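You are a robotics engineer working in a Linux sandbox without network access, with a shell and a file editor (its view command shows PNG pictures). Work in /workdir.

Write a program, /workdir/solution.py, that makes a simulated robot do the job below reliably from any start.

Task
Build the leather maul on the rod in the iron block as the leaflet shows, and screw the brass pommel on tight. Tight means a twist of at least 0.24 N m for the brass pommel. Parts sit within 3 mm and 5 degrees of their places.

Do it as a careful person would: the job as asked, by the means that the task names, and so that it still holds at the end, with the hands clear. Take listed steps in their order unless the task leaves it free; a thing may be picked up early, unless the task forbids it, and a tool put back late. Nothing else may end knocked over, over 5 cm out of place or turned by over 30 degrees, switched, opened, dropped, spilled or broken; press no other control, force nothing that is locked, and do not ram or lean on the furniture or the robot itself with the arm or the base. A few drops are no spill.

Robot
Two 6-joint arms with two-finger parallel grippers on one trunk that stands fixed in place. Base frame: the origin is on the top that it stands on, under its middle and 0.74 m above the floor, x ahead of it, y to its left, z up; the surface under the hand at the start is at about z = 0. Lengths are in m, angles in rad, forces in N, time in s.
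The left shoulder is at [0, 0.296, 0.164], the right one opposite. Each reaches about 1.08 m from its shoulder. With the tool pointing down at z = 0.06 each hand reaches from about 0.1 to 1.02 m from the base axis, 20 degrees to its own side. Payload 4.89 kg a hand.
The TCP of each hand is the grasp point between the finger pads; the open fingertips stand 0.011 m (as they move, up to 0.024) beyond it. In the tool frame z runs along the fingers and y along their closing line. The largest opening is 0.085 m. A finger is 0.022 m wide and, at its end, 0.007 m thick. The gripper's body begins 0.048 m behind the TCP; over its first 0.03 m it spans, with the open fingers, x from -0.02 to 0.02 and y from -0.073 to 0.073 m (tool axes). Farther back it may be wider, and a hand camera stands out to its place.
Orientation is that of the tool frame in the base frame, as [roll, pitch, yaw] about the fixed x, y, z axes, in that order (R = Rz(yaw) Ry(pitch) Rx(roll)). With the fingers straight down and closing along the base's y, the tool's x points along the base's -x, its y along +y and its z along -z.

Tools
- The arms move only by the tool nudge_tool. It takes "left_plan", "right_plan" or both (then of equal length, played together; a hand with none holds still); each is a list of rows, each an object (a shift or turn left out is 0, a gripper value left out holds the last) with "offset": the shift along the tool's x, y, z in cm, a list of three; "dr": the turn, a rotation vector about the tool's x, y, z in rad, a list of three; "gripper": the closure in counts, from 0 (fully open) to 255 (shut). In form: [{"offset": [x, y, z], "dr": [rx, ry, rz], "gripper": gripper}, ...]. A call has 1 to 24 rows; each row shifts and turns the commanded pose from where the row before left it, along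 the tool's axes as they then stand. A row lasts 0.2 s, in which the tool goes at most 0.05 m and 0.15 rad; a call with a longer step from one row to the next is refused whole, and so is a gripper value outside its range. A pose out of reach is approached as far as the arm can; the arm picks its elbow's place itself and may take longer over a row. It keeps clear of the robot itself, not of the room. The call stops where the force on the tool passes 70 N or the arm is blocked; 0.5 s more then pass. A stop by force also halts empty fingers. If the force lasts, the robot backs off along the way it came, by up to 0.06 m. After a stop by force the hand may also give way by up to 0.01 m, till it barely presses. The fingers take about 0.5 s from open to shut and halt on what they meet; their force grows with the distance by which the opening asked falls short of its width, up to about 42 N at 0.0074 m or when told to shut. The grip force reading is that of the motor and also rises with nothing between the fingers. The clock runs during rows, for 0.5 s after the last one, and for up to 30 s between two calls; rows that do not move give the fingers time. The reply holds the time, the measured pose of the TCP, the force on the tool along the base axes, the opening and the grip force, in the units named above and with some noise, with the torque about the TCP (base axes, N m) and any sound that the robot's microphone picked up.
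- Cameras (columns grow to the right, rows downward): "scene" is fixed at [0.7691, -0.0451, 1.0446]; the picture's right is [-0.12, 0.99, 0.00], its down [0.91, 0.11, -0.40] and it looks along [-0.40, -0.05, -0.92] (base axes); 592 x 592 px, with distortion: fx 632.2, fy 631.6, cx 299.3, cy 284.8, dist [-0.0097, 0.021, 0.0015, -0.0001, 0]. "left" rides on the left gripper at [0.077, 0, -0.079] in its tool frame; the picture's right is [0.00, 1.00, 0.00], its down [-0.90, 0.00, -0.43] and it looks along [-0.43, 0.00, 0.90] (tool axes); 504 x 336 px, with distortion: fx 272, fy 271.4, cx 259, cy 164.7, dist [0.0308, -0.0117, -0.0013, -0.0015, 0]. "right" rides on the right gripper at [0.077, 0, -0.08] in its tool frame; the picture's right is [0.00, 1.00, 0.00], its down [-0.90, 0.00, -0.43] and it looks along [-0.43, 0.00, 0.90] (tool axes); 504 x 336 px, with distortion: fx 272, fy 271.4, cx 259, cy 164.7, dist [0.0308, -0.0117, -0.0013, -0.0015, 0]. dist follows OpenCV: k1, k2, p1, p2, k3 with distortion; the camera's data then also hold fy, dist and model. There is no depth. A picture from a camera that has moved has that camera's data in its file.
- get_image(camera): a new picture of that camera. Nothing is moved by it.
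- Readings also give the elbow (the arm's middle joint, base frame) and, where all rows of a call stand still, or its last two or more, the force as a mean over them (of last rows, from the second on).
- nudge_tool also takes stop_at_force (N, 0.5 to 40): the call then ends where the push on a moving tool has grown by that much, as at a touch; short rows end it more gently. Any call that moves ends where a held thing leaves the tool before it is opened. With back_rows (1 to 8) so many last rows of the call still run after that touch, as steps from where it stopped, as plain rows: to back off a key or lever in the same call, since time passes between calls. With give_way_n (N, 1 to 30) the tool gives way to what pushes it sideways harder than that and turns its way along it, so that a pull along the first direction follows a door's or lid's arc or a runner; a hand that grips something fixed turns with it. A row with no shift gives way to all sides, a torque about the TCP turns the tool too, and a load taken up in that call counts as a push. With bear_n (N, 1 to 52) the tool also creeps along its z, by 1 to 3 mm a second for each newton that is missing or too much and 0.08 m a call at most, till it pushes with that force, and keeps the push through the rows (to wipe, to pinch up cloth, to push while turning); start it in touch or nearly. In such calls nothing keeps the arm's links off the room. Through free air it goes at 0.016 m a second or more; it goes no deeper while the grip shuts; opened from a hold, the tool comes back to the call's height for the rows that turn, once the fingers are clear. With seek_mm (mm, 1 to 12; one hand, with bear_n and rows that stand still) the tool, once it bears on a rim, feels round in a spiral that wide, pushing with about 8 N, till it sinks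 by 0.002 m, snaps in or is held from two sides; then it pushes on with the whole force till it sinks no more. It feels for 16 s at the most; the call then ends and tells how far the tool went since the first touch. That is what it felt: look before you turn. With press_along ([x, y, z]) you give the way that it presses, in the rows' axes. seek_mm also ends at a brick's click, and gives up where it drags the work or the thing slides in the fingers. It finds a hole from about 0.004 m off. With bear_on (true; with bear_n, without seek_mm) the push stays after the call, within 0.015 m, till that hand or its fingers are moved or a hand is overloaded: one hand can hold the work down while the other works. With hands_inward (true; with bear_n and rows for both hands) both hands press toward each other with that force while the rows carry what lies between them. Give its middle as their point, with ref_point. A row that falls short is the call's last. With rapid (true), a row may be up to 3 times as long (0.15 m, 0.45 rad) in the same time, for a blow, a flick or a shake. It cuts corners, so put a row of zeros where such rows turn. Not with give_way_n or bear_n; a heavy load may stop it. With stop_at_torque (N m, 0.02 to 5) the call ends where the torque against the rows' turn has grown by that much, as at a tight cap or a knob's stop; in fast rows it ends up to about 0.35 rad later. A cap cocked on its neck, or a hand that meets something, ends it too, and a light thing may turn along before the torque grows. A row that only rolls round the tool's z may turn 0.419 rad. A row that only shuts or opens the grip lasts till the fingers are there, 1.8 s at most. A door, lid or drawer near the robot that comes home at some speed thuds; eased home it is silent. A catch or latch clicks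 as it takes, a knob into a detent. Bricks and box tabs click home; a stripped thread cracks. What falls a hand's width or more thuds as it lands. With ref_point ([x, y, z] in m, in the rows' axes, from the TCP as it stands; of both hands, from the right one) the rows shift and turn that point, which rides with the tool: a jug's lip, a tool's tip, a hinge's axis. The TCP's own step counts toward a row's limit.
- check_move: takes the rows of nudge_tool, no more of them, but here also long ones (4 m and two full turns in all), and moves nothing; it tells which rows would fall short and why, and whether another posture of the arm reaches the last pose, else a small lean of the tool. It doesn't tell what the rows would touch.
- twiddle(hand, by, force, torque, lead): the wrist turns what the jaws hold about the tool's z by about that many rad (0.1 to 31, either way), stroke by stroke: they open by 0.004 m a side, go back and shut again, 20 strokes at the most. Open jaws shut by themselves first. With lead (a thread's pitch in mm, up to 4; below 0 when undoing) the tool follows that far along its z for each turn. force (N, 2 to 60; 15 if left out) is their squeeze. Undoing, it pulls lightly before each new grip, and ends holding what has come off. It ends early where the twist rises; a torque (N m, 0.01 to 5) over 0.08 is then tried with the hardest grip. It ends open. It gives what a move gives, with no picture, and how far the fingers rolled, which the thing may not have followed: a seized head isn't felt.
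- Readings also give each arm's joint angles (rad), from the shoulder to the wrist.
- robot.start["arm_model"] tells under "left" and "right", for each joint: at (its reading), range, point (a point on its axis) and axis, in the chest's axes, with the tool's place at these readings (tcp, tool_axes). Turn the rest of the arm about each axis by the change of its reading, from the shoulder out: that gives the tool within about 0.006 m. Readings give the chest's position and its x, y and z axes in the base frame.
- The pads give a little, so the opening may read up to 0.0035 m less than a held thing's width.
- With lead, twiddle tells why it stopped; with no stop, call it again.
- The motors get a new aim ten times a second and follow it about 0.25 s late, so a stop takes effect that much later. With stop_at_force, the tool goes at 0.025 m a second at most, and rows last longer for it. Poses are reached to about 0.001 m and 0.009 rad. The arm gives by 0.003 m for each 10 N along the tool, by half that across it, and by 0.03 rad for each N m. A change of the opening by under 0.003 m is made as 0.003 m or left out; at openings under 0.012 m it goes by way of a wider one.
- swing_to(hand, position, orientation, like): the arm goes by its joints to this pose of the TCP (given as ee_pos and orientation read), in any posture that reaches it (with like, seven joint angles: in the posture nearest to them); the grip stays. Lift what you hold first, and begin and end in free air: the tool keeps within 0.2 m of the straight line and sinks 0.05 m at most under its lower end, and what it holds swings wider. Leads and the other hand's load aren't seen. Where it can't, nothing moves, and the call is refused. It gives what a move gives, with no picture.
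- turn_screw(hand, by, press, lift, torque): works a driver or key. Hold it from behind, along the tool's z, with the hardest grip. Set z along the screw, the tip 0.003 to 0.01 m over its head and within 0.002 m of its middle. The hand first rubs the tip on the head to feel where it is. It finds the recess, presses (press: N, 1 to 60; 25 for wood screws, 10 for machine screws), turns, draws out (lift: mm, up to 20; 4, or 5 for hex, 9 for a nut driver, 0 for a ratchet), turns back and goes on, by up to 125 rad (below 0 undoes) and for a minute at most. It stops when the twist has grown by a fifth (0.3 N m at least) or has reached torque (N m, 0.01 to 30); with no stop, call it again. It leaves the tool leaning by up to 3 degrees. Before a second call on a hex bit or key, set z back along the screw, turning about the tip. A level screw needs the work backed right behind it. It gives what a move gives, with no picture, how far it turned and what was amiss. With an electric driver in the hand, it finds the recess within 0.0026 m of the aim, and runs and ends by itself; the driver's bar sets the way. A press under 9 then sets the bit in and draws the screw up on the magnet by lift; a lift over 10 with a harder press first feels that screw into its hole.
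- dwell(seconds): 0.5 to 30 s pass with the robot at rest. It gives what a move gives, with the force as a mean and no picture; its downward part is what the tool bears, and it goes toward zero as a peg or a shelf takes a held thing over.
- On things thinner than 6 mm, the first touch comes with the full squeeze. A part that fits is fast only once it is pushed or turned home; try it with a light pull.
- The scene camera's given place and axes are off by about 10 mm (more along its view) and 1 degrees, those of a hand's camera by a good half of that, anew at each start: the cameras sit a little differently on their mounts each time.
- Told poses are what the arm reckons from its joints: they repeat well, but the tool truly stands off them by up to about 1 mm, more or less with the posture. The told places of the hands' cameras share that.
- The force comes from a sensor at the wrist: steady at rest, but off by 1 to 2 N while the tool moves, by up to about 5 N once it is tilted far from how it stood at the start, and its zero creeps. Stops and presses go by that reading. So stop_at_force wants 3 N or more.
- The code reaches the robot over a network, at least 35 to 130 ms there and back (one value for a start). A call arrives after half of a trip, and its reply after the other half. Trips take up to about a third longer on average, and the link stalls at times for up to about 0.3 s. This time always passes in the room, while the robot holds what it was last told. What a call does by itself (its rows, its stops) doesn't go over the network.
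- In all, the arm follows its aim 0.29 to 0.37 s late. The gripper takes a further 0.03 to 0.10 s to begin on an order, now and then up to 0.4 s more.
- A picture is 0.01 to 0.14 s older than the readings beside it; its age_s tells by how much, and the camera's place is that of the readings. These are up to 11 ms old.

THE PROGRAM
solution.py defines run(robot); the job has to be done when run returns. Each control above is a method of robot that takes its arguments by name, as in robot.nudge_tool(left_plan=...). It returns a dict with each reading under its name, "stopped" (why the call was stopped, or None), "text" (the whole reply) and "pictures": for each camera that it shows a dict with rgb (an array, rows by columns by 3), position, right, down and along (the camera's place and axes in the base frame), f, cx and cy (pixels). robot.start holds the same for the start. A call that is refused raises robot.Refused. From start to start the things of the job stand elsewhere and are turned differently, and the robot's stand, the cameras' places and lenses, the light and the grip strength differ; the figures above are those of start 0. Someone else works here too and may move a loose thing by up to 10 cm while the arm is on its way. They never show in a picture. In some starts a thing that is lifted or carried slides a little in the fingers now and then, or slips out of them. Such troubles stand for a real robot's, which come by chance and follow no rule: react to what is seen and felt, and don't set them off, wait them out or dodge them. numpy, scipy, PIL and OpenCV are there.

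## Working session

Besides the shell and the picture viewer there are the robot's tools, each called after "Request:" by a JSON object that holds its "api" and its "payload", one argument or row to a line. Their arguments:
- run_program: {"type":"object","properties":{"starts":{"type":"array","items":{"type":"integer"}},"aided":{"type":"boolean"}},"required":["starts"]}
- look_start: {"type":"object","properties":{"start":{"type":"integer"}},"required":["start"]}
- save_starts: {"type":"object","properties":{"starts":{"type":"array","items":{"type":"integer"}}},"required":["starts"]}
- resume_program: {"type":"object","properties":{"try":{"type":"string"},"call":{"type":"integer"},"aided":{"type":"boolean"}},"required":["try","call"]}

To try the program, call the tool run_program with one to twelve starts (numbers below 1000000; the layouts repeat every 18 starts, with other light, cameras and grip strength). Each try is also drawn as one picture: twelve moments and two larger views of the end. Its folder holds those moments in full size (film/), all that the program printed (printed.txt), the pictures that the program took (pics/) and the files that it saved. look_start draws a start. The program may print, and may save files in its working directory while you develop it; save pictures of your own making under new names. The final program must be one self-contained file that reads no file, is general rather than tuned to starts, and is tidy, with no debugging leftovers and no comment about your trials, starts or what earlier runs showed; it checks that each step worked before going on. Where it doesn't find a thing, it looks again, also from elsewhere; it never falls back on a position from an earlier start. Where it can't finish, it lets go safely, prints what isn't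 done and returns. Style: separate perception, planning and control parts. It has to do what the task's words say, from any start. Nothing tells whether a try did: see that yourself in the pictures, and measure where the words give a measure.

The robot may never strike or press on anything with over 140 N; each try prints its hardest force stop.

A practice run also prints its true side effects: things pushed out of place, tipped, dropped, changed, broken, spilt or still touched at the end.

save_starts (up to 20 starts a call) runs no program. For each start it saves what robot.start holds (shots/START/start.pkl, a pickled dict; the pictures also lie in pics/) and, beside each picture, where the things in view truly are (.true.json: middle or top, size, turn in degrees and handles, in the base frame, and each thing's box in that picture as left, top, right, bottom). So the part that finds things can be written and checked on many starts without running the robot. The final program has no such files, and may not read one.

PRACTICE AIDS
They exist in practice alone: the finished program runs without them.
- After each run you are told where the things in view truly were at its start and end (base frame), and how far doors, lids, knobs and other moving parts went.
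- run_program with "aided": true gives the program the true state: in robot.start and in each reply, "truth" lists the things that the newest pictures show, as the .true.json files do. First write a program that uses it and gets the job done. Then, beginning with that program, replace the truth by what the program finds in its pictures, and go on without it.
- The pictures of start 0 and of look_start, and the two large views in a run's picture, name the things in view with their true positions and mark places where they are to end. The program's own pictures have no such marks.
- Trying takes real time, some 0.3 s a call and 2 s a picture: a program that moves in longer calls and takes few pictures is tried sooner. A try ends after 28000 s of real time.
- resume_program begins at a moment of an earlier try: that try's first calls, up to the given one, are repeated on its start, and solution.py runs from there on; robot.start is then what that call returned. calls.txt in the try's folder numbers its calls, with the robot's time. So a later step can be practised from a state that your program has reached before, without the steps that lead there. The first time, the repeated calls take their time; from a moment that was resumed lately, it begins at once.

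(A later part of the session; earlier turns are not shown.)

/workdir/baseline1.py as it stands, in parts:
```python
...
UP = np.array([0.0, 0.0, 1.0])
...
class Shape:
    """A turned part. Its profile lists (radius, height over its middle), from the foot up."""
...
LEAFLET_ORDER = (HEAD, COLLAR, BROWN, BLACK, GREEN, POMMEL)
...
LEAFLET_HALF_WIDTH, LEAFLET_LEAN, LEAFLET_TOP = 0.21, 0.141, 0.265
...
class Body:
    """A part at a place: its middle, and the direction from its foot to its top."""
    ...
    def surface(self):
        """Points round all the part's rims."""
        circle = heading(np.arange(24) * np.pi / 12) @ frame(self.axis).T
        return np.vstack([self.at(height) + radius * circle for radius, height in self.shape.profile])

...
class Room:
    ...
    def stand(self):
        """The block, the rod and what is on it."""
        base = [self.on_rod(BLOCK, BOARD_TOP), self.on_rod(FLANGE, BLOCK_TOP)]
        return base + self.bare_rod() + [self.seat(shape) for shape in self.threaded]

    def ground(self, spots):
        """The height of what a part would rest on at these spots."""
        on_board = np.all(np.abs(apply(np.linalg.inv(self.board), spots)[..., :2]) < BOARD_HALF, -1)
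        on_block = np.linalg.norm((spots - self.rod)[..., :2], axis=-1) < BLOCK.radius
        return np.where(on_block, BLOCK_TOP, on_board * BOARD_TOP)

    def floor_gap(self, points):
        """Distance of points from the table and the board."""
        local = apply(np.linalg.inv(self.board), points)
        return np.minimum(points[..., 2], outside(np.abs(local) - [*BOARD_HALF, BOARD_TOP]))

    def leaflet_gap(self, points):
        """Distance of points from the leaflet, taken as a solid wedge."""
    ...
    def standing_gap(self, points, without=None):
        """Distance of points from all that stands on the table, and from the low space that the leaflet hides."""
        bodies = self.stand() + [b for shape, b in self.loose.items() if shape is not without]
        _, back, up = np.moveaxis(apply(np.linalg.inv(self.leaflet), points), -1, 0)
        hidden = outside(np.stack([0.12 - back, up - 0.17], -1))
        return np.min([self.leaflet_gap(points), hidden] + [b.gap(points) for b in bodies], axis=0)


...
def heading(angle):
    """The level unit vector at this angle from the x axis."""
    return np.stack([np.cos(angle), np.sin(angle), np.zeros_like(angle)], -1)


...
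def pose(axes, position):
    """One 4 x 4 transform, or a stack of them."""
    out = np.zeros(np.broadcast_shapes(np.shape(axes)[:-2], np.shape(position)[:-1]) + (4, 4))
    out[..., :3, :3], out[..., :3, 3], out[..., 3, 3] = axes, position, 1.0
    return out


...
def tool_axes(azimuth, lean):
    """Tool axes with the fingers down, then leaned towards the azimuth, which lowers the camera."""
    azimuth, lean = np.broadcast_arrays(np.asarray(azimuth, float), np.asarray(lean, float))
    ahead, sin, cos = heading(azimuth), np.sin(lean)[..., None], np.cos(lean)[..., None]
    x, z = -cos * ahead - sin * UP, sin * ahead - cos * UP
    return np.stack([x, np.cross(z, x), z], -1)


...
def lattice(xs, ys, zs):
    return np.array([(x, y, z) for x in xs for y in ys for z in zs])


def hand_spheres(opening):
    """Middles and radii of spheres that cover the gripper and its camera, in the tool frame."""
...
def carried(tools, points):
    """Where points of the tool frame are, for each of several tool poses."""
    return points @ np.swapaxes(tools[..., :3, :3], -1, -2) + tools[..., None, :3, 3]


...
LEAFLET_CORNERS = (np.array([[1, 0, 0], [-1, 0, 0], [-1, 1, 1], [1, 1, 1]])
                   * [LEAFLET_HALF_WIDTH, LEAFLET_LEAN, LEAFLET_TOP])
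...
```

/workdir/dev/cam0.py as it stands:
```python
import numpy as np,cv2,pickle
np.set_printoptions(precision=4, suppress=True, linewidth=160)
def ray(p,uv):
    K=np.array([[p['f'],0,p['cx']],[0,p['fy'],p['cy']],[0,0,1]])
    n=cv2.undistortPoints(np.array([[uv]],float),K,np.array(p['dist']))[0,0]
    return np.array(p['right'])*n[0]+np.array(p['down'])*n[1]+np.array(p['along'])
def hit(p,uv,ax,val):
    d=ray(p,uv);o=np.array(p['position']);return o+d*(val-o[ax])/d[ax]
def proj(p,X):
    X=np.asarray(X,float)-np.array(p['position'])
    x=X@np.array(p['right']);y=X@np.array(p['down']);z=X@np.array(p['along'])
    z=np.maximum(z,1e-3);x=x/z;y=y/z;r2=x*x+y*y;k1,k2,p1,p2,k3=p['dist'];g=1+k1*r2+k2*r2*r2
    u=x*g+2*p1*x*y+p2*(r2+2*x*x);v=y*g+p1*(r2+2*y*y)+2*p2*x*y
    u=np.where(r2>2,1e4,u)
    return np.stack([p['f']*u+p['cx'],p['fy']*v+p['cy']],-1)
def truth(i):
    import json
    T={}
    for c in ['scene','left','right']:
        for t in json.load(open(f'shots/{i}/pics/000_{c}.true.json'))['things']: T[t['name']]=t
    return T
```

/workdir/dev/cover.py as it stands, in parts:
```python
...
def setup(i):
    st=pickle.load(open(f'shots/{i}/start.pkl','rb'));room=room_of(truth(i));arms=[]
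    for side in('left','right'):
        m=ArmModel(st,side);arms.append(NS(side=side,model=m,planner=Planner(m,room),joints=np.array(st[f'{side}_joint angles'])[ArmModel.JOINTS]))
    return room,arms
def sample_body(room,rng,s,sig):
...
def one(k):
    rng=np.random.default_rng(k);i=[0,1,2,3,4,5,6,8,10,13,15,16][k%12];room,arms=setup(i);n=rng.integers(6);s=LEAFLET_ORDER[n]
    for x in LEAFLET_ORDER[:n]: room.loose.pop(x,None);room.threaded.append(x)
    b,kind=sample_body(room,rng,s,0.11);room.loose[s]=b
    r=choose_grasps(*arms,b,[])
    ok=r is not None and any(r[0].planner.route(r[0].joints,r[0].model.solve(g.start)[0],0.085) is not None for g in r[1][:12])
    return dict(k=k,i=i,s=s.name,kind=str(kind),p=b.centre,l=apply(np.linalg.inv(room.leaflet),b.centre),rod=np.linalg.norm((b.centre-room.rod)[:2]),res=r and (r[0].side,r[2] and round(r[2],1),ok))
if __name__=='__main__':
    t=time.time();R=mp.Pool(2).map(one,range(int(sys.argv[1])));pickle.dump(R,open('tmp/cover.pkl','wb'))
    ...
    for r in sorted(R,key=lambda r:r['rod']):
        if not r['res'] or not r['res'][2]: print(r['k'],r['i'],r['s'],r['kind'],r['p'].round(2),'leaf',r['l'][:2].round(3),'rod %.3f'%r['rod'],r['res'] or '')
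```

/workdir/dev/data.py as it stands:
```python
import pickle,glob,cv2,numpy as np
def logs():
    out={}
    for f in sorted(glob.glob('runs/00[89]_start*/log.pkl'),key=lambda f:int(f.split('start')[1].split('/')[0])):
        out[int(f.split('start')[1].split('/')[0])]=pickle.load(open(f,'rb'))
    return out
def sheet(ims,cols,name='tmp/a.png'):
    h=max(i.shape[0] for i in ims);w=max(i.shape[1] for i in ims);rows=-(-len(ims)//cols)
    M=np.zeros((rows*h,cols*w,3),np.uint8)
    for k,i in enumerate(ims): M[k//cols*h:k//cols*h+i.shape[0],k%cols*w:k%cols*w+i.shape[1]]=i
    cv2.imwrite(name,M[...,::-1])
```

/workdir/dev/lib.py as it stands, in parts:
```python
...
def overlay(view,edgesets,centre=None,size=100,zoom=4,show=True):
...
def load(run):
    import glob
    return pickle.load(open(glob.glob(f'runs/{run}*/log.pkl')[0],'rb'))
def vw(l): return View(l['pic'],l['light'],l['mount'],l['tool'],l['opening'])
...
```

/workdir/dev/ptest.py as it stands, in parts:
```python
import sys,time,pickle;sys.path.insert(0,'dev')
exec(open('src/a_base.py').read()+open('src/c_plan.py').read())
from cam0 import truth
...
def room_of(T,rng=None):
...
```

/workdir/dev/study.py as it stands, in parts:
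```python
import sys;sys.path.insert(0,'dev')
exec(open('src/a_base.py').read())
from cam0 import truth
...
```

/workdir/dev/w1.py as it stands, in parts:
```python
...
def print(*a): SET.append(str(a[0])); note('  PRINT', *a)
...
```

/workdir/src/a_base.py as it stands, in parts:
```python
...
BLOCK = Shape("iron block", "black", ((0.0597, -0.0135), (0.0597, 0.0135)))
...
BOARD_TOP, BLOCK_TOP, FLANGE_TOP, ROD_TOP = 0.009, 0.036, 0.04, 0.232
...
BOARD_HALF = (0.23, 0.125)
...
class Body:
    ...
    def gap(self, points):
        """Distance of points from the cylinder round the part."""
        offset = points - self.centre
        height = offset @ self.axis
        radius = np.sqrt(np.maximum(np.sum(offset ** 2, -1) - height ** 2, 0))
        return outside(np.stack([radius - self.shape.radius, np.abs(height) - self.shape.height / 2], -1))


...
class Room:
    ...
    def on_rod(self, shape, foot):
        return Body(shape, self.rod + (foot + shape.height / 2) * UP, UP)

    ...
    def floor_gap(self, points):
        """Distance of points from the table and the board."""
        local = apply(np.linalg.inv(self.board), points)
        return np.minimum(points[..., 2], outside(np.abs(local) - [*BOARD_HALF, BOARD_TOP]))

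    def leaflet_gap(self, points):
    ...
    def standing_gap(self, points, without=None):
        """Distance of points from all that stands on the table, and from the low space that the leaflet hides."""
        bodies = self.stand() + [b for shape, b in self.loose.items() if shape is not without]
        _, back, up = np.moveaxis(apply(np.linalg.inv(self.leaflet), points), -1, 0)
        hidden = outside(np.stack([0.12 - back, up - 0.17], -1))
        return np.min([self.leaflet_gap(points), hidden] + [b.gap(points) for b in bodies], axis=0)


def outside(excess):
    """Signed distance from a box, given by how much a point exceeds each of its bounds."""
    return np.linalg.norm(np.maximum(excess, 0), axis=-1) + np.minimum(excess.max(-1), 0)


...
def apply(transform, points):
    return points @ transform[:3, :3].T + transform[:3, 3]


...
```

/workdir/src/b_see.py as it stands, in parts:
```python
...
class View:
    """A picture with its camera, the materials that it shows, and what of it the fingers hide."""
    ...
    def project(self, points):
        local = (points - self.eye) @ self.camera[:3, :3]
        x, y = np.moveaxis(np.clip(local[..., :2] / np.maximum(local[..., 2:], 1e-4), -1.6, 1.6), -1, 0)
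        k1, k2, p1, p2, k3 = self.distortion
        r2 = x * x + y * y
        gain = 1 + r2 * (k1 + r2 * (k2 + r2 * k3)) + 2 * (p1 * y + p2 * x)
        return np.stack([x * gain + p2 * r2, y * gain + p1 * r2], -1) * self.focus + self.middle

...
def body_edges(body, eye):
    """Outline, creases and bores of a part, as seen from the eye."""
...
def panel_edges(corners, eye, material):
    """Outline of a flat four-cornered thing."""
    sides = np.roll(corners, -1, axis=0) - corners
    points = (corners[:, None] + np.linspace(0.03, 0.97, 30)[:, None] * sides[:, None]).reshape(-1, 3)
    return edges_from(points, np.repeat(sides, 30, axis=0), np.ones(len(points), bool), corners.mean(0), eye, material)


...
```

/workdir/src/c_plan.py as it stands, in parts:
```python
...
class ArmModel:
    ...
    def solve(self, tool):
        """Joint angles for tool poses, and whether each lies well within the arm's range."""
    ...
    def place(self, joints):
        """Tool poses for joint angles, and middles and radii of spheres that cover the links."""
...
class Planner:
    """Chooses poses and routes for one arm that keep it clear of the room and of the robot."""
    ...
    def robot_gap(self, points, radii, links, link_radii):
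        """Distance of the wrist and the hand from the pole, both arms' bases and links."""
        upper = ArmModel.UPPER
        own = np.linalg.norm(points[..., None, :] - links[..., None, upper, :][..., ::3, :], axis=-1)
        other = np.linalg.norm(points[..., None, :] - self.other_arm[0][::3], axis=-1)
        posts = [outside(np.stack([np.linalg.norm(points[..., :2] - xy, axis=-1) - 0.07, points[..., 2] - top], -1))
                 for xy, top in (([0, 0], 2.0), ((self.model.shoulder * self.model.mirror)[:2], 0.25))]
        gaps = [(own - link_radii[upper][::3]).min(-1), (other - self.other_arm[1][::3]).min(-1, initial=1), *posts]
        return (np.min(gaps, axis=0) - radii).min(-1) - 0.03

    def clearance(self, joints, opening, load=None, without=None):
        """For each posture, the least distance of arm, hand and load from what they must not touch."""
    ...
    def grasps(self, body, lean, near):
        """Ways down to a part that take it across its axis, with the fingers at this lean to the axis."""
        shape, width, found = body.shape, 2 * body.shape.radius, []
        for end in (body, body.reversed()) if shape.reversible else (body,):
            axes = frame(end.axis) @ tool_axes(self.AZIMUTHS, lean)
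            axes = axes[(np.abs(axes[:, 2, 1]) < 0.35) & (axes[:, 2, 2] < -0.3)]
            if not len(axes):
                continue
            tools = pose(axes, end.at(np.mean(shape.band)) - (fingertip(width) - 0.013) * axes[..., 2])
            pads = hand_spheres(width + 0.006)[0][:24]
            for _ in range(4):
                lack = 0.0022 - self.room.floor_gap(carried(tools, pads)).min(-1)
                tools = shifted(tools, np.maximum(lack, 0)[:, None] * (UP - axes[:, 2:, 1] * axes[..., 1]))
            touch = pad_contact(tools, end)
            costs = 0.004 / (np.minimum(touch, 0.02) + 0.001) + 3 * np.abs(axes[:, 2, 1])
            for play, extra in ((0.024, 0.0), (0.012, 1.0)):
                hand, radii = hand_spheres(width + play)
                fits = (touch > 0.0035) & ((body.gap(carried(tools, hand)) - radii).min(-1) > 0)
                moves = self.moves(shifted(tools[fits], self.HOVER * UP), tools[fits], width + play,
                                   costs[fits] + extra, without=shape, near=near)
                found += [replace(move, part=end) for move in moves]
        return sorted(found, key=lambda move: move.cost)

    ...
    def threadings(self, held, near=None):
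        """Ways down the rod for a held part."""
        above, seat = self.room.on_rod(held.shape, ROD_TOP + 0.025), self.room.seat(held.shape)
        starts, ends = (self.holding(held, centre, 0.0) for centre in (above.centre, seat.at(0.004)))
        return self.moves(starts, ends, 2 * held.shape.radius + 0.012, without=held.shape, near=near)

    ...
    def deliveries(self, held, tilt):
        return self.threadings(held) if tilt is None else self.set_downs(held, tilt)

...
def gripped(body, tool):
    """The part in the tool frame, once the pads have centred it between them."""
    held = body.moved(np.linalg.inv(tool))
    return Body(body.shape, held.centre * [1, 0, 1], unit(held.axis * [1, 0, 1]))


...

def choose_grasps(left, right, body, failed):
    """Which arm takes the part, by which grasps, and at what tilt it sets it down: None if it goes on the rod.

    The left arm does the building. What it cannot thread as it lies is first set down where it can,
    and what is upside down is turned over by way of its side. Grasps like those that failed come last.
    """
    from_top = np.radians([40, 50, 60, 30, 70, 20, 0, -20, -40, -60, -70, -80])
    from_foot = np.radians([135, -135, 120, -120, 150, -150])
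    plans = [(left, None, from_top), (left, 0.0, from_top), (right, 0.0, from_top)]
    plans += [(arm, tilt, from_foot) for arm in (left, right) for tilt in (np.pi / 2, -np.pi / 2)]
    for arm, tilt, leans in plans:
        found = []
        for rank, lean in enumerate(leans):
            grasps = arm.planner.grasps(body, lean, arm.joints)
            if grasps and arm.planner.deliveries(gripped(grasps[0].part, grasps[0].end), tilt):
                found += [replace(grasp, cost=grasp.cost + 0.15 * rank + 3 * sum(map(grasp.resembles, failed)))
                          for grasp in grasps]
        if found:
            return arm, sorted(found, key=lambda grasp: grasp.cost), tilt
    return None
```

```bash
cd /workdir && cat > tmp/t10.py <<'E'
__name__='x'
exec(open('dev/cover.py').read())
def case(k):
    rng=np.random.default_rng(k);i=[0,1,2,3,4,5,6,8,10,13,15,16][k%12];room,arms=setup(i);n=rng.integers(6);s=LEAFLET_ORDER[n]
    for x in LEAFLET_ORDER[:n]: room.loose.pop(x,None);room.threaded.append(x)
    b,kind=sample_body(room,rng,s,0.11);room.loose[s]=b
    return room,arms,b,kind
for k in (277,136,196,218,148,291,48,98,5,336,93,124,26,357,352,116,65,250,169,50):
    room,arms,b,kind=case(k);out=[]
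    for a in arms:
        g=[a.planner.grasps(b,np.radians(l),a.joints) for l in (40,60,20,0,-20,-40,-70,135,-135,150,-150,180)]
        out.append([len(x) for x in g])
    a=arms[1];T=pose(tool_axes(Planner.AZIMUTHS,0.0),b.centre+0.02*UP);q,ok=a.model.solve(T);t,l,r=a.model.place(q[0]);
    print(k,b.shape.name,kind,out,'upper %.3f'%(room.leaflet_gap(l[:19])-r[:19]).min(),np.argmin(room.leaflet_gap(l[:19])-r[:19]),q[0].round(2)[:3])
E
python3 tmp/t10.py
```

```text
277 maul head side [[0, 0, 0, 0, 0, 0, 0, 0, 0, 0, 0, 0], [0, 0, 0, 0, 0, 0, 0, 0, 0, 0, 0, 0]] upper -0.018 6 [-0.17  0.35  1.96]
136 brass pommel side [[0, 0, 0, 0, 0, 0, 0, 0, 0, 0, 0, 0], [0, 0, 0, 0, 0, 0, 0, 0, 0, 0, 0, 0]] upper -0.060 2 [-0.32  0.2   2.25]
196 brass collar inv [[0, 0, 0, 0, 0, 0, 0, 0, 0, 4, 0, 0], [0, 0, 0, 0, 0, 0, 0, 0, 0, 0, 0, 0]] upper -0.069 2 [-0.42  0.13  2.39]
218 black grip inv [[0, 0, 0, 0, 0, 0, 0, 0, 0, 0, 0, 0], [0, 0, 0, 0, 0, 0, 0, 0, 0, 0, 0, 0]] upper -0.060 2 [-0.3   0.3   2.11]
148 maul head up [[0, 0, 0, 0, 0, 0, 0, 0, 0, 0, 0, 0], [0, 0, 0, 0, 0, 0, 0, 0, 0, 0, 0, 0]] upper -0.074 2 [-0.5  -0.18  2.57]
291 maul head side [[0, 0, 0, 0, 0, 0, 0, 0, 0, 0, 0, 0], [0, 0, 0, 0, 0, 0, 0, 0, 0, 0, 0, 0]] upper -0.058 2 [-0.5   0.02  2.42]
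48 maul head up [[0, 0, 0, 0, 0, 0, 0, 0, 0, 0, 0, 0], [0, 0, 0, 0, 0, 0, 0, 0, 0, 0, 0, 0]] upper -0.050 2 [-0.42  0.27  2.09]
98 brown grip up [[0, 0, 0, 0, 0, 0, 0, 0, 0, 0, 0, 0], [0, 0, 0, 0, 0, 0, 0, 0, 0, 0, 0, 0]] upper -0.062 2 [-0.34  0.46  1.86]
5 green grip side [[0, 0, 0, 0, 0, 0, 0, 0, 0, 0, 0, 0], [0, 0, 0, 0, 0, 0, 0, 0, 0, 0, 0, 0]] upper -0.050 7 [-0.14  0.69  1.47]
336 brown grip up [[0, 0, 0, 0, 0, 0, 0, 0, 0, 0, 0, 0], [0, 0, 0, 0, 0, 0, 0, 0, 0, 0, 0, 0]] upper -0.053 2 [-0.49  0.27  2.15]
93 brass pommel side [[0, 0, 0, 0, 0, 0, 0, 0, 0, 0, 0, 0], [0, 0, 0, 0, 0, 0, 0, 0, 0, 0, 0, 0]] upper -0.068 2 [-0.55  0.16  2.3 ]
124 brass pommel inv [[0, 0, 0, 0, 0, 0, 0, 0, 0, 0, 0, 0], [0, 0, 0, 0, 0, 0, 0, 0, 0, 0, 0, 0]] upper -0.073 2 [-0.49  0.33  2.08]
26 brass pommel side [[0, 0, 0, 0, 0, 0, 0, 0, 0, 0, 0, 0], [0, 0, 0, 0, 0, 0, 0, 0, 0, 0, 0, 0]] upper -0.062 2 [-0.34  0.51  1.77]
357 black grip side [[0, 0, 0, 0, 0, 0, 0, 0, 0, 0, 0, 0], [0, 0, 0, 0, 0, 0, 0, 0, 0, 0, 0, 0]] upper -0.055 6 [-0.24  0.65  1.52]
352 brass collar inv [[0, 0, 0, 0, 0, 0, 0, 0, 0, 0, 0, 0], [0, 0, 0, 0, 0, 0, 0, 0, 0, 0, 0, 0]] upper -0.025 6 [0.01 0.29 2.12]
116 brass collar inv [[0, 0, 0, 0, 0, 0, 0, 0, 0, 18, 0, 26], [0, 0, 0, 0, 0, 0, 0, 0, 0, 0, 0, 24]] upper 0.010 2 [ 0.29 -0.02  2.51]
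65 brass collar up [[0, 0, 0, 0, 0, 0, 0, 0, 0, 0, 0, 0], [0, 0, 0, 0, 0, 0, 0, 0, 0, 0, 0, 0]] upper -0.016 2 [0.04 0.31 2.09]
250 brown grip side [[0, 0, 0, 0, 0, 0, 0, 0, 0, 0, 0, 0], [0, 0, 0, 0, 0, 0, 0, 0, 0, 0, 0, 0]] upper -0.002 6 [0.31 0.38 1.95]
169 brass pommel side [[0, 0, 0, 0, 0, 0, 0, 0, 0, 0, 0, 0], [0, 0, 0, 0, 0, 0, 2, 0, 0, 0, 0, 0]] upper -0.011 2 [-0.13 -0.06  2.54]
50 green grip up [[0, 0, 0, 0, 0, 0, 0, 0, 0, 0, 0, 0], [0, 0, 0, 0, 0, 0, 0, 0, 0, 0, 0, 0]] upper -0.054 2 [-0.21  0.16  2.3 ]
```

```bash
cd /workdir && cat > tmp/t11.py <<'E'
exec(open('dev/lib.py').read())
L=load('016_start31');ims=[]
G=[l for l in L if l['tag']=='locate'][-4:]+[l for l in L if l['tag']=='survey'][-14:]
for l in G:
    v=vw(l);c=v.project(np.array([0,0,0.05]))
    if not(20<c[0]<490 and 20<c[1]<320): continue
    bs=[Body(Shape('a',None,((0.045,-0.03),(0.045,0.03))),np.array([0,0,0.03]),UP),Body(Shape('a',None,((0.03,-0.1),(0.03,0.1))),np.array([0,0,0.16]),UP)]
    ims.append(overlay(v,[body_edges(b,v.eye) for b in bs],zoom=1))
sheet(ims[:6],3)
E
python3 tmp/t11.py
```

```text
(no output)
```

View /workdir/tmp/a.png

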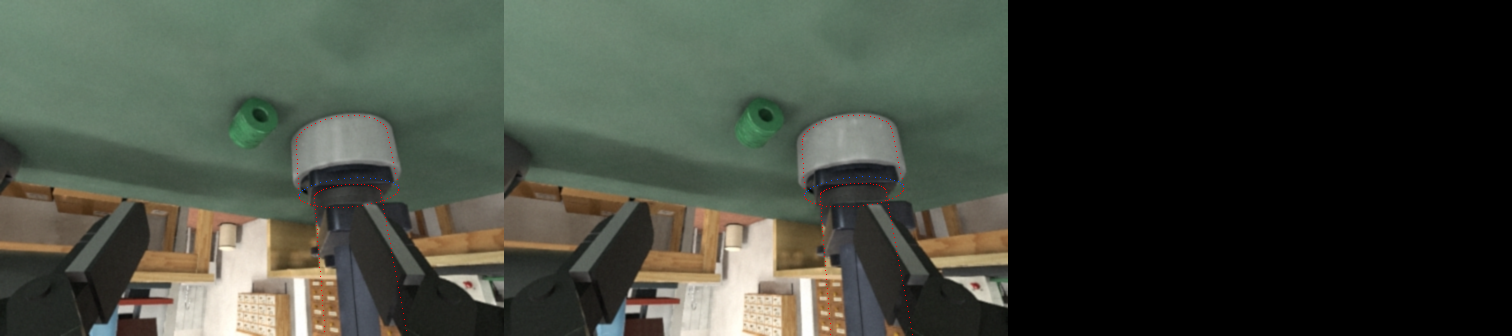

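```bash
cd /workdir && cp -r src src_v1 && cat > dev/ed.py <<'E'
def sub(f,a,b):
    f='src/'+f;s=open(f).read(); assert s.count(a)==1,(f,a,s.count(a)); open(f,'w').write(s.replace(a,b))
def tail(f,a,b):
    f='src/'+f;s=open(f).read(); assert s.count(a)==1,(f,a,s.count(a)); open(f,'w').write(s[:s.index(a)]+b)
def between(f,a,z,b):
    f='src/'+f;s=open(f).read(); assert s.count(a)==1,(f,a,s.count(a)); i=s.index(a); open(f,'w').write(s[:i]+b+s[s.index(z,i):])
E
python3 - <<'E'
exec(open('dev/ed.py').read())
sub('c_plan.py','''        posts = [outside(np.stack([np.linalg.norm(points[..., :2] - xy, axis=-1) - 0.07, points[..., 2] - top], -1))
                 for xy, top in (([0, 0], 2.0), ((self.model.shoulder * self.model.mirror)[:2], 0.25))]
        gaps = [(own - link_radii[upper][::3]).min(-1), (other - self.other_arm[1][::3]).min(-1, initial=1), *posts]
        return (np.min(gaps, axis=0) - radii).min(-1) - 0.03
''','''        arms = np.minimum((own - link_radii[upper][::3]).min(-1), (other - self.other_arm[1][::3]).min(-1, initial=1))
        posts = [outside(np.stack([np.linalg.norm(points[..., :2] - xy, axis=-1) - radius, points[..., 2] - top], -1))
                 for xy, radius, top in (([0, 0], 0.06, 2.0), ((self.model.shoulder * self.model.mirror)[:2], 0.1, 0.25))]
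        return (np.min([arms - 0.03, *posts], axis=0) - radii).min(-1)
''')
sub('a_base.py','''        """Distance of points from the table and the board."""
        local = apply(np.linalg.inv(self.board), points)
        return np.minimum(points[..., 2], outside(np.abs(local) - [*BOARD_HALF, BOARD_TOP]))
''','''        """Distance of points from the table, the board and the block."""
        board = outside(np.abs(apply(np.linalg.inv(self.board), points)) - [*BOARD_HALF, BOARD_TOP])
        return np.min([points[..., 2], board, self.on_rod(BLOCK, BOARD_TOP + 0.001).gap(points)], axis=0)
''')
sub('a_base.py',"if shape is not without]","if shape.name != without]")
s=open('src/c_plan.py').read().replace('without=shape','without=shape.name').replace('without=held.shape','without=held.shape.name');open('src/c_plan.py','w').write(s)
tail('c_plan.py','def choose_grasps','''def by_its_ends(body):
    """An upright stand-in for a lying part, as wide as that is long."""
    radius, half = body.shape.radius, body.shape.height / 2
    shape = replace(body.shape, profile=((half, -radius), (half, radius)), band=(-0.005, 0.01), reversible=False)
    return Body(shape, body.centre, UP)


def choose_grasps(left, right, body, failed):
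    """Which arm takes the part, by which grasps, and at what tilt it sets it down: None if it goes on the rod.

    The left arm does the building. What it cannot thread as it lies is first set down where it can,
    and what is upside down is turned over by way of its side. Grasps like those that failed come last.
    """
    from_top = np.radians([40, 50, 60, 30, 70, 20, 0, -20, -40, -60, -70, -80])
    from_foot = np.radians([135, -135, 120, -120, 150, -150])
    from_side = np.radians([90, -90, 70, -70, 110, -110, 45, -45, 135, -135, 25, -25, 155, -155])
    plans = [(body, None, from_top), (body, 0.0, from_top)]
    if body.axis[2] < -0.7:
        plans += [(body, np.pi / 2, from_foot), (body, -np.pi / 2, from_foot), (body, np.pi, np.pi - from_top)]
    elif body.axis[2] < 0.7:
        plans += [(body, np.pi / 2, from_side), (body, -np.pi / 2, from_side), (by_its_ends(body), 0.0, from_top)]
    for arm in (left, right):
        for part, tilt, leans in plans:
            found = []
            for rank, lean in enumerate(leans):
                grasps = [grasp for grasp in arm.planner.grasps(part, lean, arm.joints)
                          if part is body or abs(grasp.end[:3, 1] @ body.axis) > 0.99]
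                if grasps and arm.planner.deliveries(gripped(grasps[0].part, grasps[0].end), tilt):
                    found += [replace(grasp, cost=grasp.cost + 0.15 * rank + 3 * sum(map(grasp.resembles, failed)))
                              for grasp in grasps]
            if found:
                return arm, sorted(found, key=lambda grasp: grasp.cost), tilt
    return None
''')
E
sed -i 's/res=r and (r\[0\].side,/res=r and (r[0].side+("" if r[1][0].part.shape is s else " ends"),/' dev/cover.py
OMP_NUM_THREADS=1 python3 dev/cover.py 400
```

```text
Counter({('left', None, True): 304, ('left', 1.6, True): 50, None: 27, ('left ends', 0.0, True): 13, ('left', 3.1, True): 3, ('right', None, True): 1, ('left', 0.0, True): 1, ('left', None, False): 1}) 76.60939073562622
65 5 brass collar up [ 0.55 -0.27  0.02] leaf [-0.241 -0.139] rod 0.083 
352 4 brass collar inv [ 0.54 -0.28  0.02] leaf [-0.211 -0.186] rod 0.094 
269 5 brass pommel side [ 0.44 -0.36  0.02] leaf [-0.231  0.007] rod 0.162 
50 2 green grip up [ 0.49 -0.38  0.02] leaf [-0.203 -0.017] rod 0.191 
136 4 brass pommel side [ 0.51 -0.43  0.02] leaf [-0.317 -0.077] rod 0.226 
218 2 black grip inv [ 0.57 -0.44  0.02] leaf [-0.3   -0.019] rod 0.259 
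148 4 maul head up [ 0.38 -0.44  0.04] leaf [-0.252  0.039] rod 0.262 
291 3 maul head side [ 0.44 -0.48  0.03] leaf [-0.283  0.043] rod 0.298 
48 0 maul head up [ 0.56 -0.5   0.04] leaf [-0.394  0.02 ] rod 0.316 
305 5 brass collar inv [ 0.48 -0.54  0.01] leaf [-0.378  0.103] rod 0.326 
98 2 brown grip up [ 0.65 -0.48  0.02] leaf [-0.389 -0.04 ] rod 0.326 
5 5 green grip side [ 0.77 -0.38  0.02] leaf [-0.477 -0.213] rod 0.328 
336 0 brown grip up [ 0.54 -0.52  0.02] leaf [-0.397  0.051] rod 0.338 
93 13 brass pommel side [ 0.48 -0.52  0.02] leaf [-0.234  0.08 ] rod 0.338 
124 4 brass pommel inv [ 0.57 -0.54  0.01] leaf [-0.435 -0.058] rod 0.342 
149 5 brass collar inv [ 0.49 -0.56  0.01] leaf [-0.404  0.107] rod 0.346 
26 2 brass pommel side [ 0.68 -0.5   0.02] leaf [-0.42  -0.048] rod 0.352 
325 1 maul head up [ 0.39 -0.55  0.04] leaf [-0.306  0.085] rod 0.354 
357 13 black grip side [ 0.75 -0.45  0.02] leaf [-0.374 -0.16 ] rod 0.356 
317 5 brass collar inv [ 0.36 -0.55  0.01] leaf [-0.304  0.197] rod 0.365 
4 4 green grip inv [ 0.25 -0.51  0.02] leaf [-0.234  0.191] rod 0.394 
201 13 brass collar inv [ 0.39 -0.62  0.01] leaf [-0.24   0.213] rod 0.451 
165 13 black grip up [ 0.07 -0.3   0.02] leaf [0.218 0.219] rod 0.464 
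76 4 black grip inv [ 0.03 -0.07  0.02] leaf [0.255 0.118] rod 0.481 
271 8 brass pommel side [ 0.44 -0.64  0.02] leaf [-0.434  0.159] rod 0.498 
257 5 green grip up [-0.04 -0.12  0.02] leaf [0.283 0.17 ] rod 0.536 
216 0 brass pommel up [-0.05 -0.07  0.01] leaf [0.34  0.152] rod 0.573 
203 16 brass collar up [-0.06  0.16  0.01] leaf [0.481 0.023] rod 0.585 ('left', None, False)
```

```bash
cd /workdir && cat >> dev/cover.py <<'E'
def case(k):
    rng=np.random.default_rng(k);i=[0,1,2,3,4,5,6,8,10,13,15,16][k%12];room,arms=setup(i);n=rng.integers(6);s=LEAFLET_ORDER[n]
    for x in LEAFLET_ORDER[:n]: room.loose.pop(x,None);room.threaded.append(x)
    b,kind=sample_body(room,rng,s,0.11);room.loose[s]=b
    return room,arms,b,kind
def why(room,a,b):
    P=a.planner;rec=[];old=P.moves
    def moves(starts,ends,opening,*x,**k):
        for S,E in zip(starts,ends):
            q,ok=a.model.solve(np.array([S,E]))
            if not ok.all(): continue
            T,l,r=a.model.place(q);h,hr=hand_spheres(opening);pts=np.concatenate([l[:,19:],carried(T,h)],1);rr=np.concatenate([r[19:]+.005,hr])
            terms={'leaf':room.leaflet_gap(pts)-rr,'floor':room.floor_gap(pts)-rr+0.002}
            for o in room.stand()+[v for s,v in room.loose.items() if s.name!=b.shape.name]: terms[o.shape.name]=o.gap(pts)-rr
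            n=min(terms,key=lambda n:terms[n].min());j=np.unravel_index(terms[n].argmin(),terms[n].shape)
            rec.append((round(terms[n].min(),4),n,int(j[0]),int(j[1])+19,E[:3,2].round(2).tolist(),round(P.clearance(q,opening,without=b.shape.name).min(),4)))
        return []
    P.moves=moves
    for l in (40,50,60,30,70,20,0,-20,-40,-60,-70): P.grasps(b,np.radians(l),a.joints)
    P.moves=old;return [tuple(float(x) if isinstance(x,np.floating) else x for x in r) for r in sorted(rec,reverse=True)[:3]]
E
cat > tmp/t10.py <<'E'
__name__='x'
exec(open('dev/cover.py').read())
for k in (65,218,50,148,48,98):
    room,arms,b,kind=case(k);print(k,b.shape.name,b.centre,room.rod,why(room,arms[0],b))
E
python3 tmp/t10.py
```

```text
65 brass collar [ 0.5494 -0.2671  0.016 ] [ 0.489 -0.21   0.   ] [(-0.0068, 'threaded tip', 1, 42, [0.0, 0.0, -1.0], -0.0068), (-0.0068, 'threaded tip', 1, 42, [0.0, 0.0, -1.0], -0.0068), (-0.0068, 'threaded tip', 1, 42, [0.0, 0.0, -1.0], -0.0068)]
218 black grip [ 0.5668 -0.4388  0.016 ] [ 0.512 -0.186  0.   ] [(0.0012, 'maul head', 1, 41, [-0.43, -0.75, -0.5], 0.0012), (0.0012, 'maul head', 1, 41, [-0.43, -0.75, -0.5], 0.0012), (-0.0044, 'rod', 1, 41, [-0.09, -0.49, -0.87], -0.0044)]
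50 green grip [ 0.4932 -0.3756  0.016 ] [ 0.512 -0.186  0.   ] [(0.0014, 'black grip', 1, 41, [-0.66, -0.56, -0.5], 0.0014), (0.0014, 'black grip', 1, 41, [-0.66, -0.56, -0.5], 0.0014), (-0.0047, 'leaf', 1, 51, [0.0, -0.5, -0.87], -0.0047)]
148 maul head [ 0.3809 -0.4421  0.035 ] [ 0.488 -0.203  0.   ] [(-0.0055, 'leaf', 1, 51, [-0.66, -0.38, -0.64], -0.0055), (-0.0077, 'leaf', 1, 88, [0.22, -0.26, -0.94], -0.0077), (-0.0077, 'leaf', 1, 88, [0.22, -0.26, -0.94], -0.0077)]
48 maul head [ 0.5619 -0.4979  0.035 ] [ 0.511 -0.186  0.   ] [(-0.0035, 'rod', 0, 41, [-0.15, -0.85, -0.5], -0.0035), (-0.0035, 'rod', 0, 41, [-0.15, -0.85, -0.5], -0.0035), (-0.0035, 'rod', 0, 41, [-0.15, -0.85, -0.5], -0.004)]
98 brown grip [ 0.6469 -0.4829  0.016 ] [ 0.512 -0.186  0.   ] [(-0.0184, 'maul head', 1, 38, [0.38, -0.66, -0.64], -0.0184), (-0.0184, 'maul head', 1, 38, [0.38, -0.66, -0.64], -0.0184), (-0.0333, 'maul head', 1, 34, [0.56, -0.66, -0.5], -0.0333)]
```

```bash
cd /workdir && python3 - <<'E'
exec(open('dev/ed.py').read())
sub('c_plan.py','[40, 50, 60, 30, 70, 20, 0, -20, -40, -60, -70, -80]','[40, 50, 60, 30, 70, *range(20, -81, -10)]')
E
cat > dev/cover2.py <<'E'
__name__='x'
exec(open('dev/cover.py').read())
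__name__='__main__'
def case2(k):
    rng=np.random.default_rng(k);i=k%18;room,arms=setup(i)
    s=list(room.loose)[rng.integers(len(room.loose))];n=LEAFLET_ORDER.index(s);c0=room.loose[s].centre
    for x in LEAFLET_ORDER[:n]: room.loose.pop(x,None);room.threaded.append(x)
    while True:
        c=c0*[1,1,0]+rng.uniform(0.03,0.1)*heading(np.array(rng.uniform(0,6.3)));p=apply(np.linalg.inv(room.board),c)
        if not(-0.36<p[0]<0.8 and -0.21<p[1]<0.45): continue
        b=Body(s,c+UP*(room.ground(c[None])[0]+s.height/2),UP);sf=b.surface()
        if (sf[:,2]-room.ground(sf)).min()<-1e-4 or room.standing_gap(sf,s.name).min()<0.003: continue
        room.loose[s]=b;return room,arms,b,i
def two(k):
    room,arms,b,i=case2(k);r=choose_grasps(*arms,b,[])
    return dict(k=k,i=i,s=b.shape.name,p=b.centre,l=apply(np.linalg.inv(room.leaflet),b.centre),rod=np.linalg.norm((b.centre-room.rod)[:2]),res=r and (r[0].side,r[2]))
if len(sys.argv)>1:
    R=mp.Pool(2).map(two,range(int(sys.argv[1])))
    from collections import Counter
    print(Counter(r['res'] for r in R))
    for r in R:
        if r['res']!=('left',None): print(r['k'],r['i'],r['s'],r['p'].round(2),'leaf',r['l'][:2].round(3),'rod %.3f'%r['rod'],r['res'] or '')
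E
OMP_NUM_THREADS=1 python3 dev/cover2.py 720; grep -h -A12 -E "has moved|no longer where|did not get" runs/01[1-6]*/detail.txt | grep -E "PRINT|  AT" | cut -c1-120; grep -h "AT brass collar" runs/016_start26/detail.txt
```

```text
Counter({('left', None): 710, None: 10})
238 4 black grip [ 0.84 -0.33  0.02] leaf [-0.425 -0.401] rod 0.375 
272 2 maul head [ 0.5  -0.48  0.04] leaf [-0.279  0.058] rod 0.297 
292 4 brass pommel [ 0.71 -0.45  0.01] leaf [-0.451 -0.226] rod 0.335 
307 1 brass pommel [ 0.72 -0.43  0.01] leaf [-0.368 -0.263] rod 0.306 
397 1 brass pommel [ 0.77 -0.41  0.01] leaf [-0.379 -0.31 ] rod 0.332 
490 4 black grip [ 0.77 -0.36  0.02] leaf [-0.405 -0.331] rod 0.322 
524 2 maul head [ 0.52 -0.48  0.04] leaf [-0.297  0.043] rod 0.298 
595 1 brass pommel [ 0.86 -0.38  0.01] leaf [-0.393 -0.407] rod 0.392 
652 4 black grip [ 0.77 -0.36  0.02] leaf [-0.407 -0.324] rod 0.321 
685 1 brass pommel [ 0.74 -0.43  0.01] leaf [-0.382 -0.273] rod 0.322 
  PRINT Setback: the green grip has moved
  AT green grip [ 598.7 -204.6   24.9] err [ 0.7  1.4 -0.1] tilt 0 0
  PRINT Setback: the brass pommel has moved
  AT brass pommel [ 692.5 -212.5   12.8] err [-0.5 -0.5 -0.2] tilt 0 0
  PRINT Setback: the fingers did not get the brass collar
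  AT brass collar [309.3 -37.3  16.6] err [ 0.3 -0.3  0.6] tilt 0 0
  AT brass collar [317.6  37.1  16. ] err [-0.4  0.1 -0. ] tilt 0 0
  AT brass collar [309.3 -37.3  16.6] err [ 0.3 -0.3  0.6] tilt 0 0
```

```bash
cd /workdir && cat > tmp/t12.py <<'E'
exec(open('dev/lib.py').read())
from cam0 import truth
ims=[]
for s in (13,1,2,12):
    st=pickle.load(open(f'shots/{s}/start.pkl','rb'));room=room_of(truth(s))
    v=View(st['pictures']['right' if s!=12 else 'left'])
    ims.append(overlay(v,[panel_edges(apply(room.leaflet,LEAFLET_CORNERS),v.eye,None)],zoom=1.6))
sheet(ims,2)
E
python3 tmp/t12.py
```

```text
(no output)
```

View /workdir/tmp/a.png

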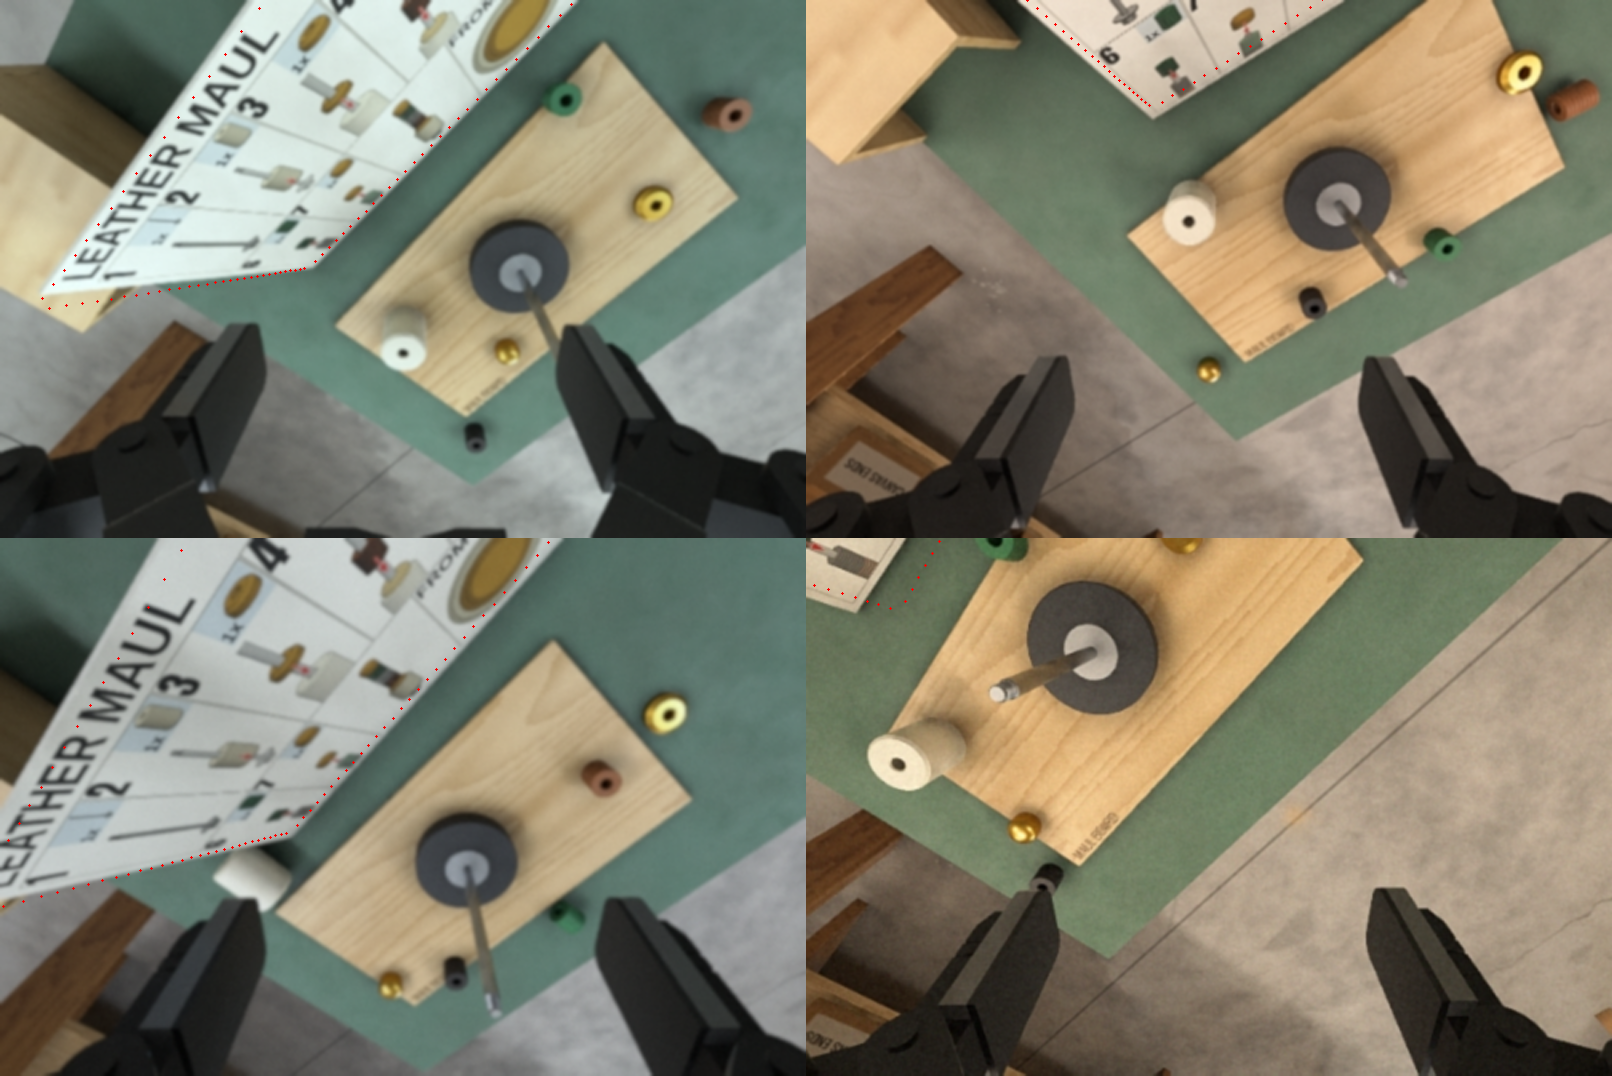

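```bash
cd /workdir && ls runs/016_start31/film; cat > tmp/t12.py <<'E'
exec(open('dev/lib.py').read())
ims=[]
for r in ('016_start31','016_start24','016_start29'):
  for l in load(r):
    if l['room'][2] is None: continue
    P=l['room'][2];e=apply(np.linalg.inv(P),np.array(l['pic']['position']))
    if e[0]>0.3 and len(ims)<4:
        v=vw(l);c=v.project(apply(P,np.array([0.15,0.1,0.08])))
        if not(80<c[0]<420 and 60<c[1]<260): continue
        if any(np.linalg.norm(e-x)<0.1 for x in [i[1] for i in ims]): continue
        ims.append((overlay(v,[panel_edges(apply(P,LEAFLET_CORNERS),v.eye,None)],zoom=1.5),e));print(e)
sheet([i[0] for i in ims],2)
E
python3 tmp/t12.py
```

```text
00_0s.png
01_67s.png
02_110s.png
03_188s.png
04_297s.png
05_401s.png
06_583s.png
07_741s.png
08_885s.png
09_1019s.png
10_1144s.png
11_1320s.png
[ 0.3183 -0.1436  0.1437]
```

View /workdir/tmp/a.png

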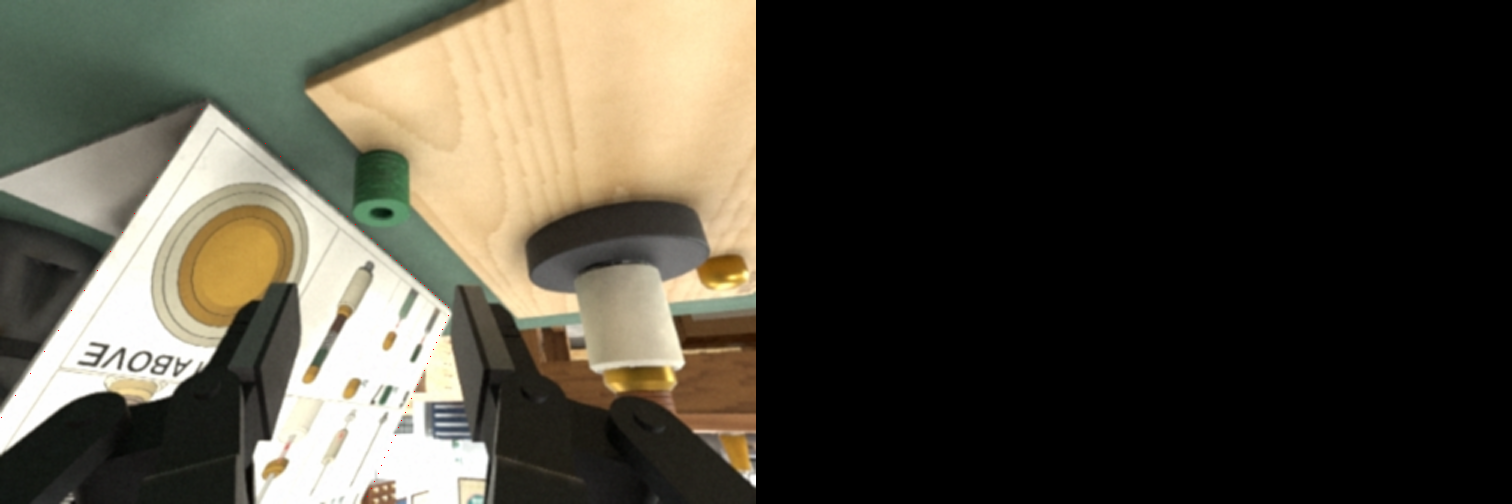

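```bash
cd /workdir && cat > tmp/t13.py <<'E'
__name__='x'
exec(open('dev/cover.py').read())
def sheet_gap(room,points):
    along, back, up = np.moveaxis(apply(np.linalg.inv(room.leaflet), points), -1, 0)
    length = np.hypot(LEAFLET_LEAN, LEAFLET_TOP)
    front = (up * LEAFLET_LEAN - back * LEAFLET_TOP) / length
    slope = (up * LEAFLET_TOP + back * LEAFLET_LEAN) / length
    return outside(np.stack([np.abs(along) - LEAFLET_HALF_WIDTH, np.abs(front+0.002)-0.002, slope - length], -1))
for i in range(18):
    room,arms=setup(i);a=arms[1];out=[]
    for p in ([-0.33,-0.2],[-0.33,-0.05],[-0.33,0.1],[-0.25,0.2],[-0.15,-0.05]):
        c=apply(room.board,np.array([*p,0.02]));az,le=lattice(Planner.AZIMUTHS,np.radians([0,20,40,60]),[0]).T[:2]
        q,ok=a.model.solve(pose(tool_axes(az,le),c));t,l,r=a.model.place(q[ok]);g=(sheet_gap(room,l)-r).min(-1)
        q2,ok2=arms[0].model.solve(pose(tool_axes(az,le),c));lg=arms[0].planner.clearance(q2[ok2],0.05).max() if ok2.any() else -1
        room.loose={}
        out.append('%6.3f%s'%(g.max(),' ' if lg>0.003 else '*'))
    t,l,r=a.model.place(a.joints)
    print(i,*out,'start %.3f'%(sheet_gap(room,l)-r).min(),'maul leaflet' in truth(i))
E
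python3 tmp/t13.py
```

```text
0 -0.038* -0.034* -0.019* -0.004* -0.007* start 0.053 True
1 -0.037* -0.030* -0.021* -0.009*  0.003* start 0.048 True
2 -0.043* -0.039* -0.027* -0.013* -0.020* start 0.046 True
3 -0.038* -0.026* -0.021* -0.008*  0.002* start 0.065 True
4 -0.037* -0.038* -0.039* -0.034* -0.015* start 0.032 True
5 -0.038* -0.031* -0.018*  0.002* -0.007* start 0.055 True
6 -0.037* -0.024* -0.018* -0.005*  0.007* start 0.046 True
7 -0.037* -0.037* -0.040* -0.028* -0.009* start 0.049 True
8 -0.037* -0.025* -0.019* -0.007*  0.009* start 0.048 True
9 -0.038* -0.019* -0.007*  0.005*  0.015* start 0.036 True
10 -0.038* -0.031* -0.029* -0.014*  0.005* start 0.040 True
11 -0.037* -0.038* -0.039* -0.031* -0.015* start 0.033 True
12 -0.038* -0.023* -0.016*  0.002*  0.005* start 0.220 False
13 -0.039* -0.041* -0.031* -0.017* -0.017* start 0.031 True
14 -0.041* -0.030* -0.026* -0.002* -0.005* start 0.191 False
15 -0.040* -0.030* -0.025* -0.007*  0.001* start 0.041 True
16 -0.037* -0.039* -0.039* -0.031* -0.017* start 0.048 True
17 -0.038* -0.038* -0.038* -0.012* -0.017* start 0.043 True
```

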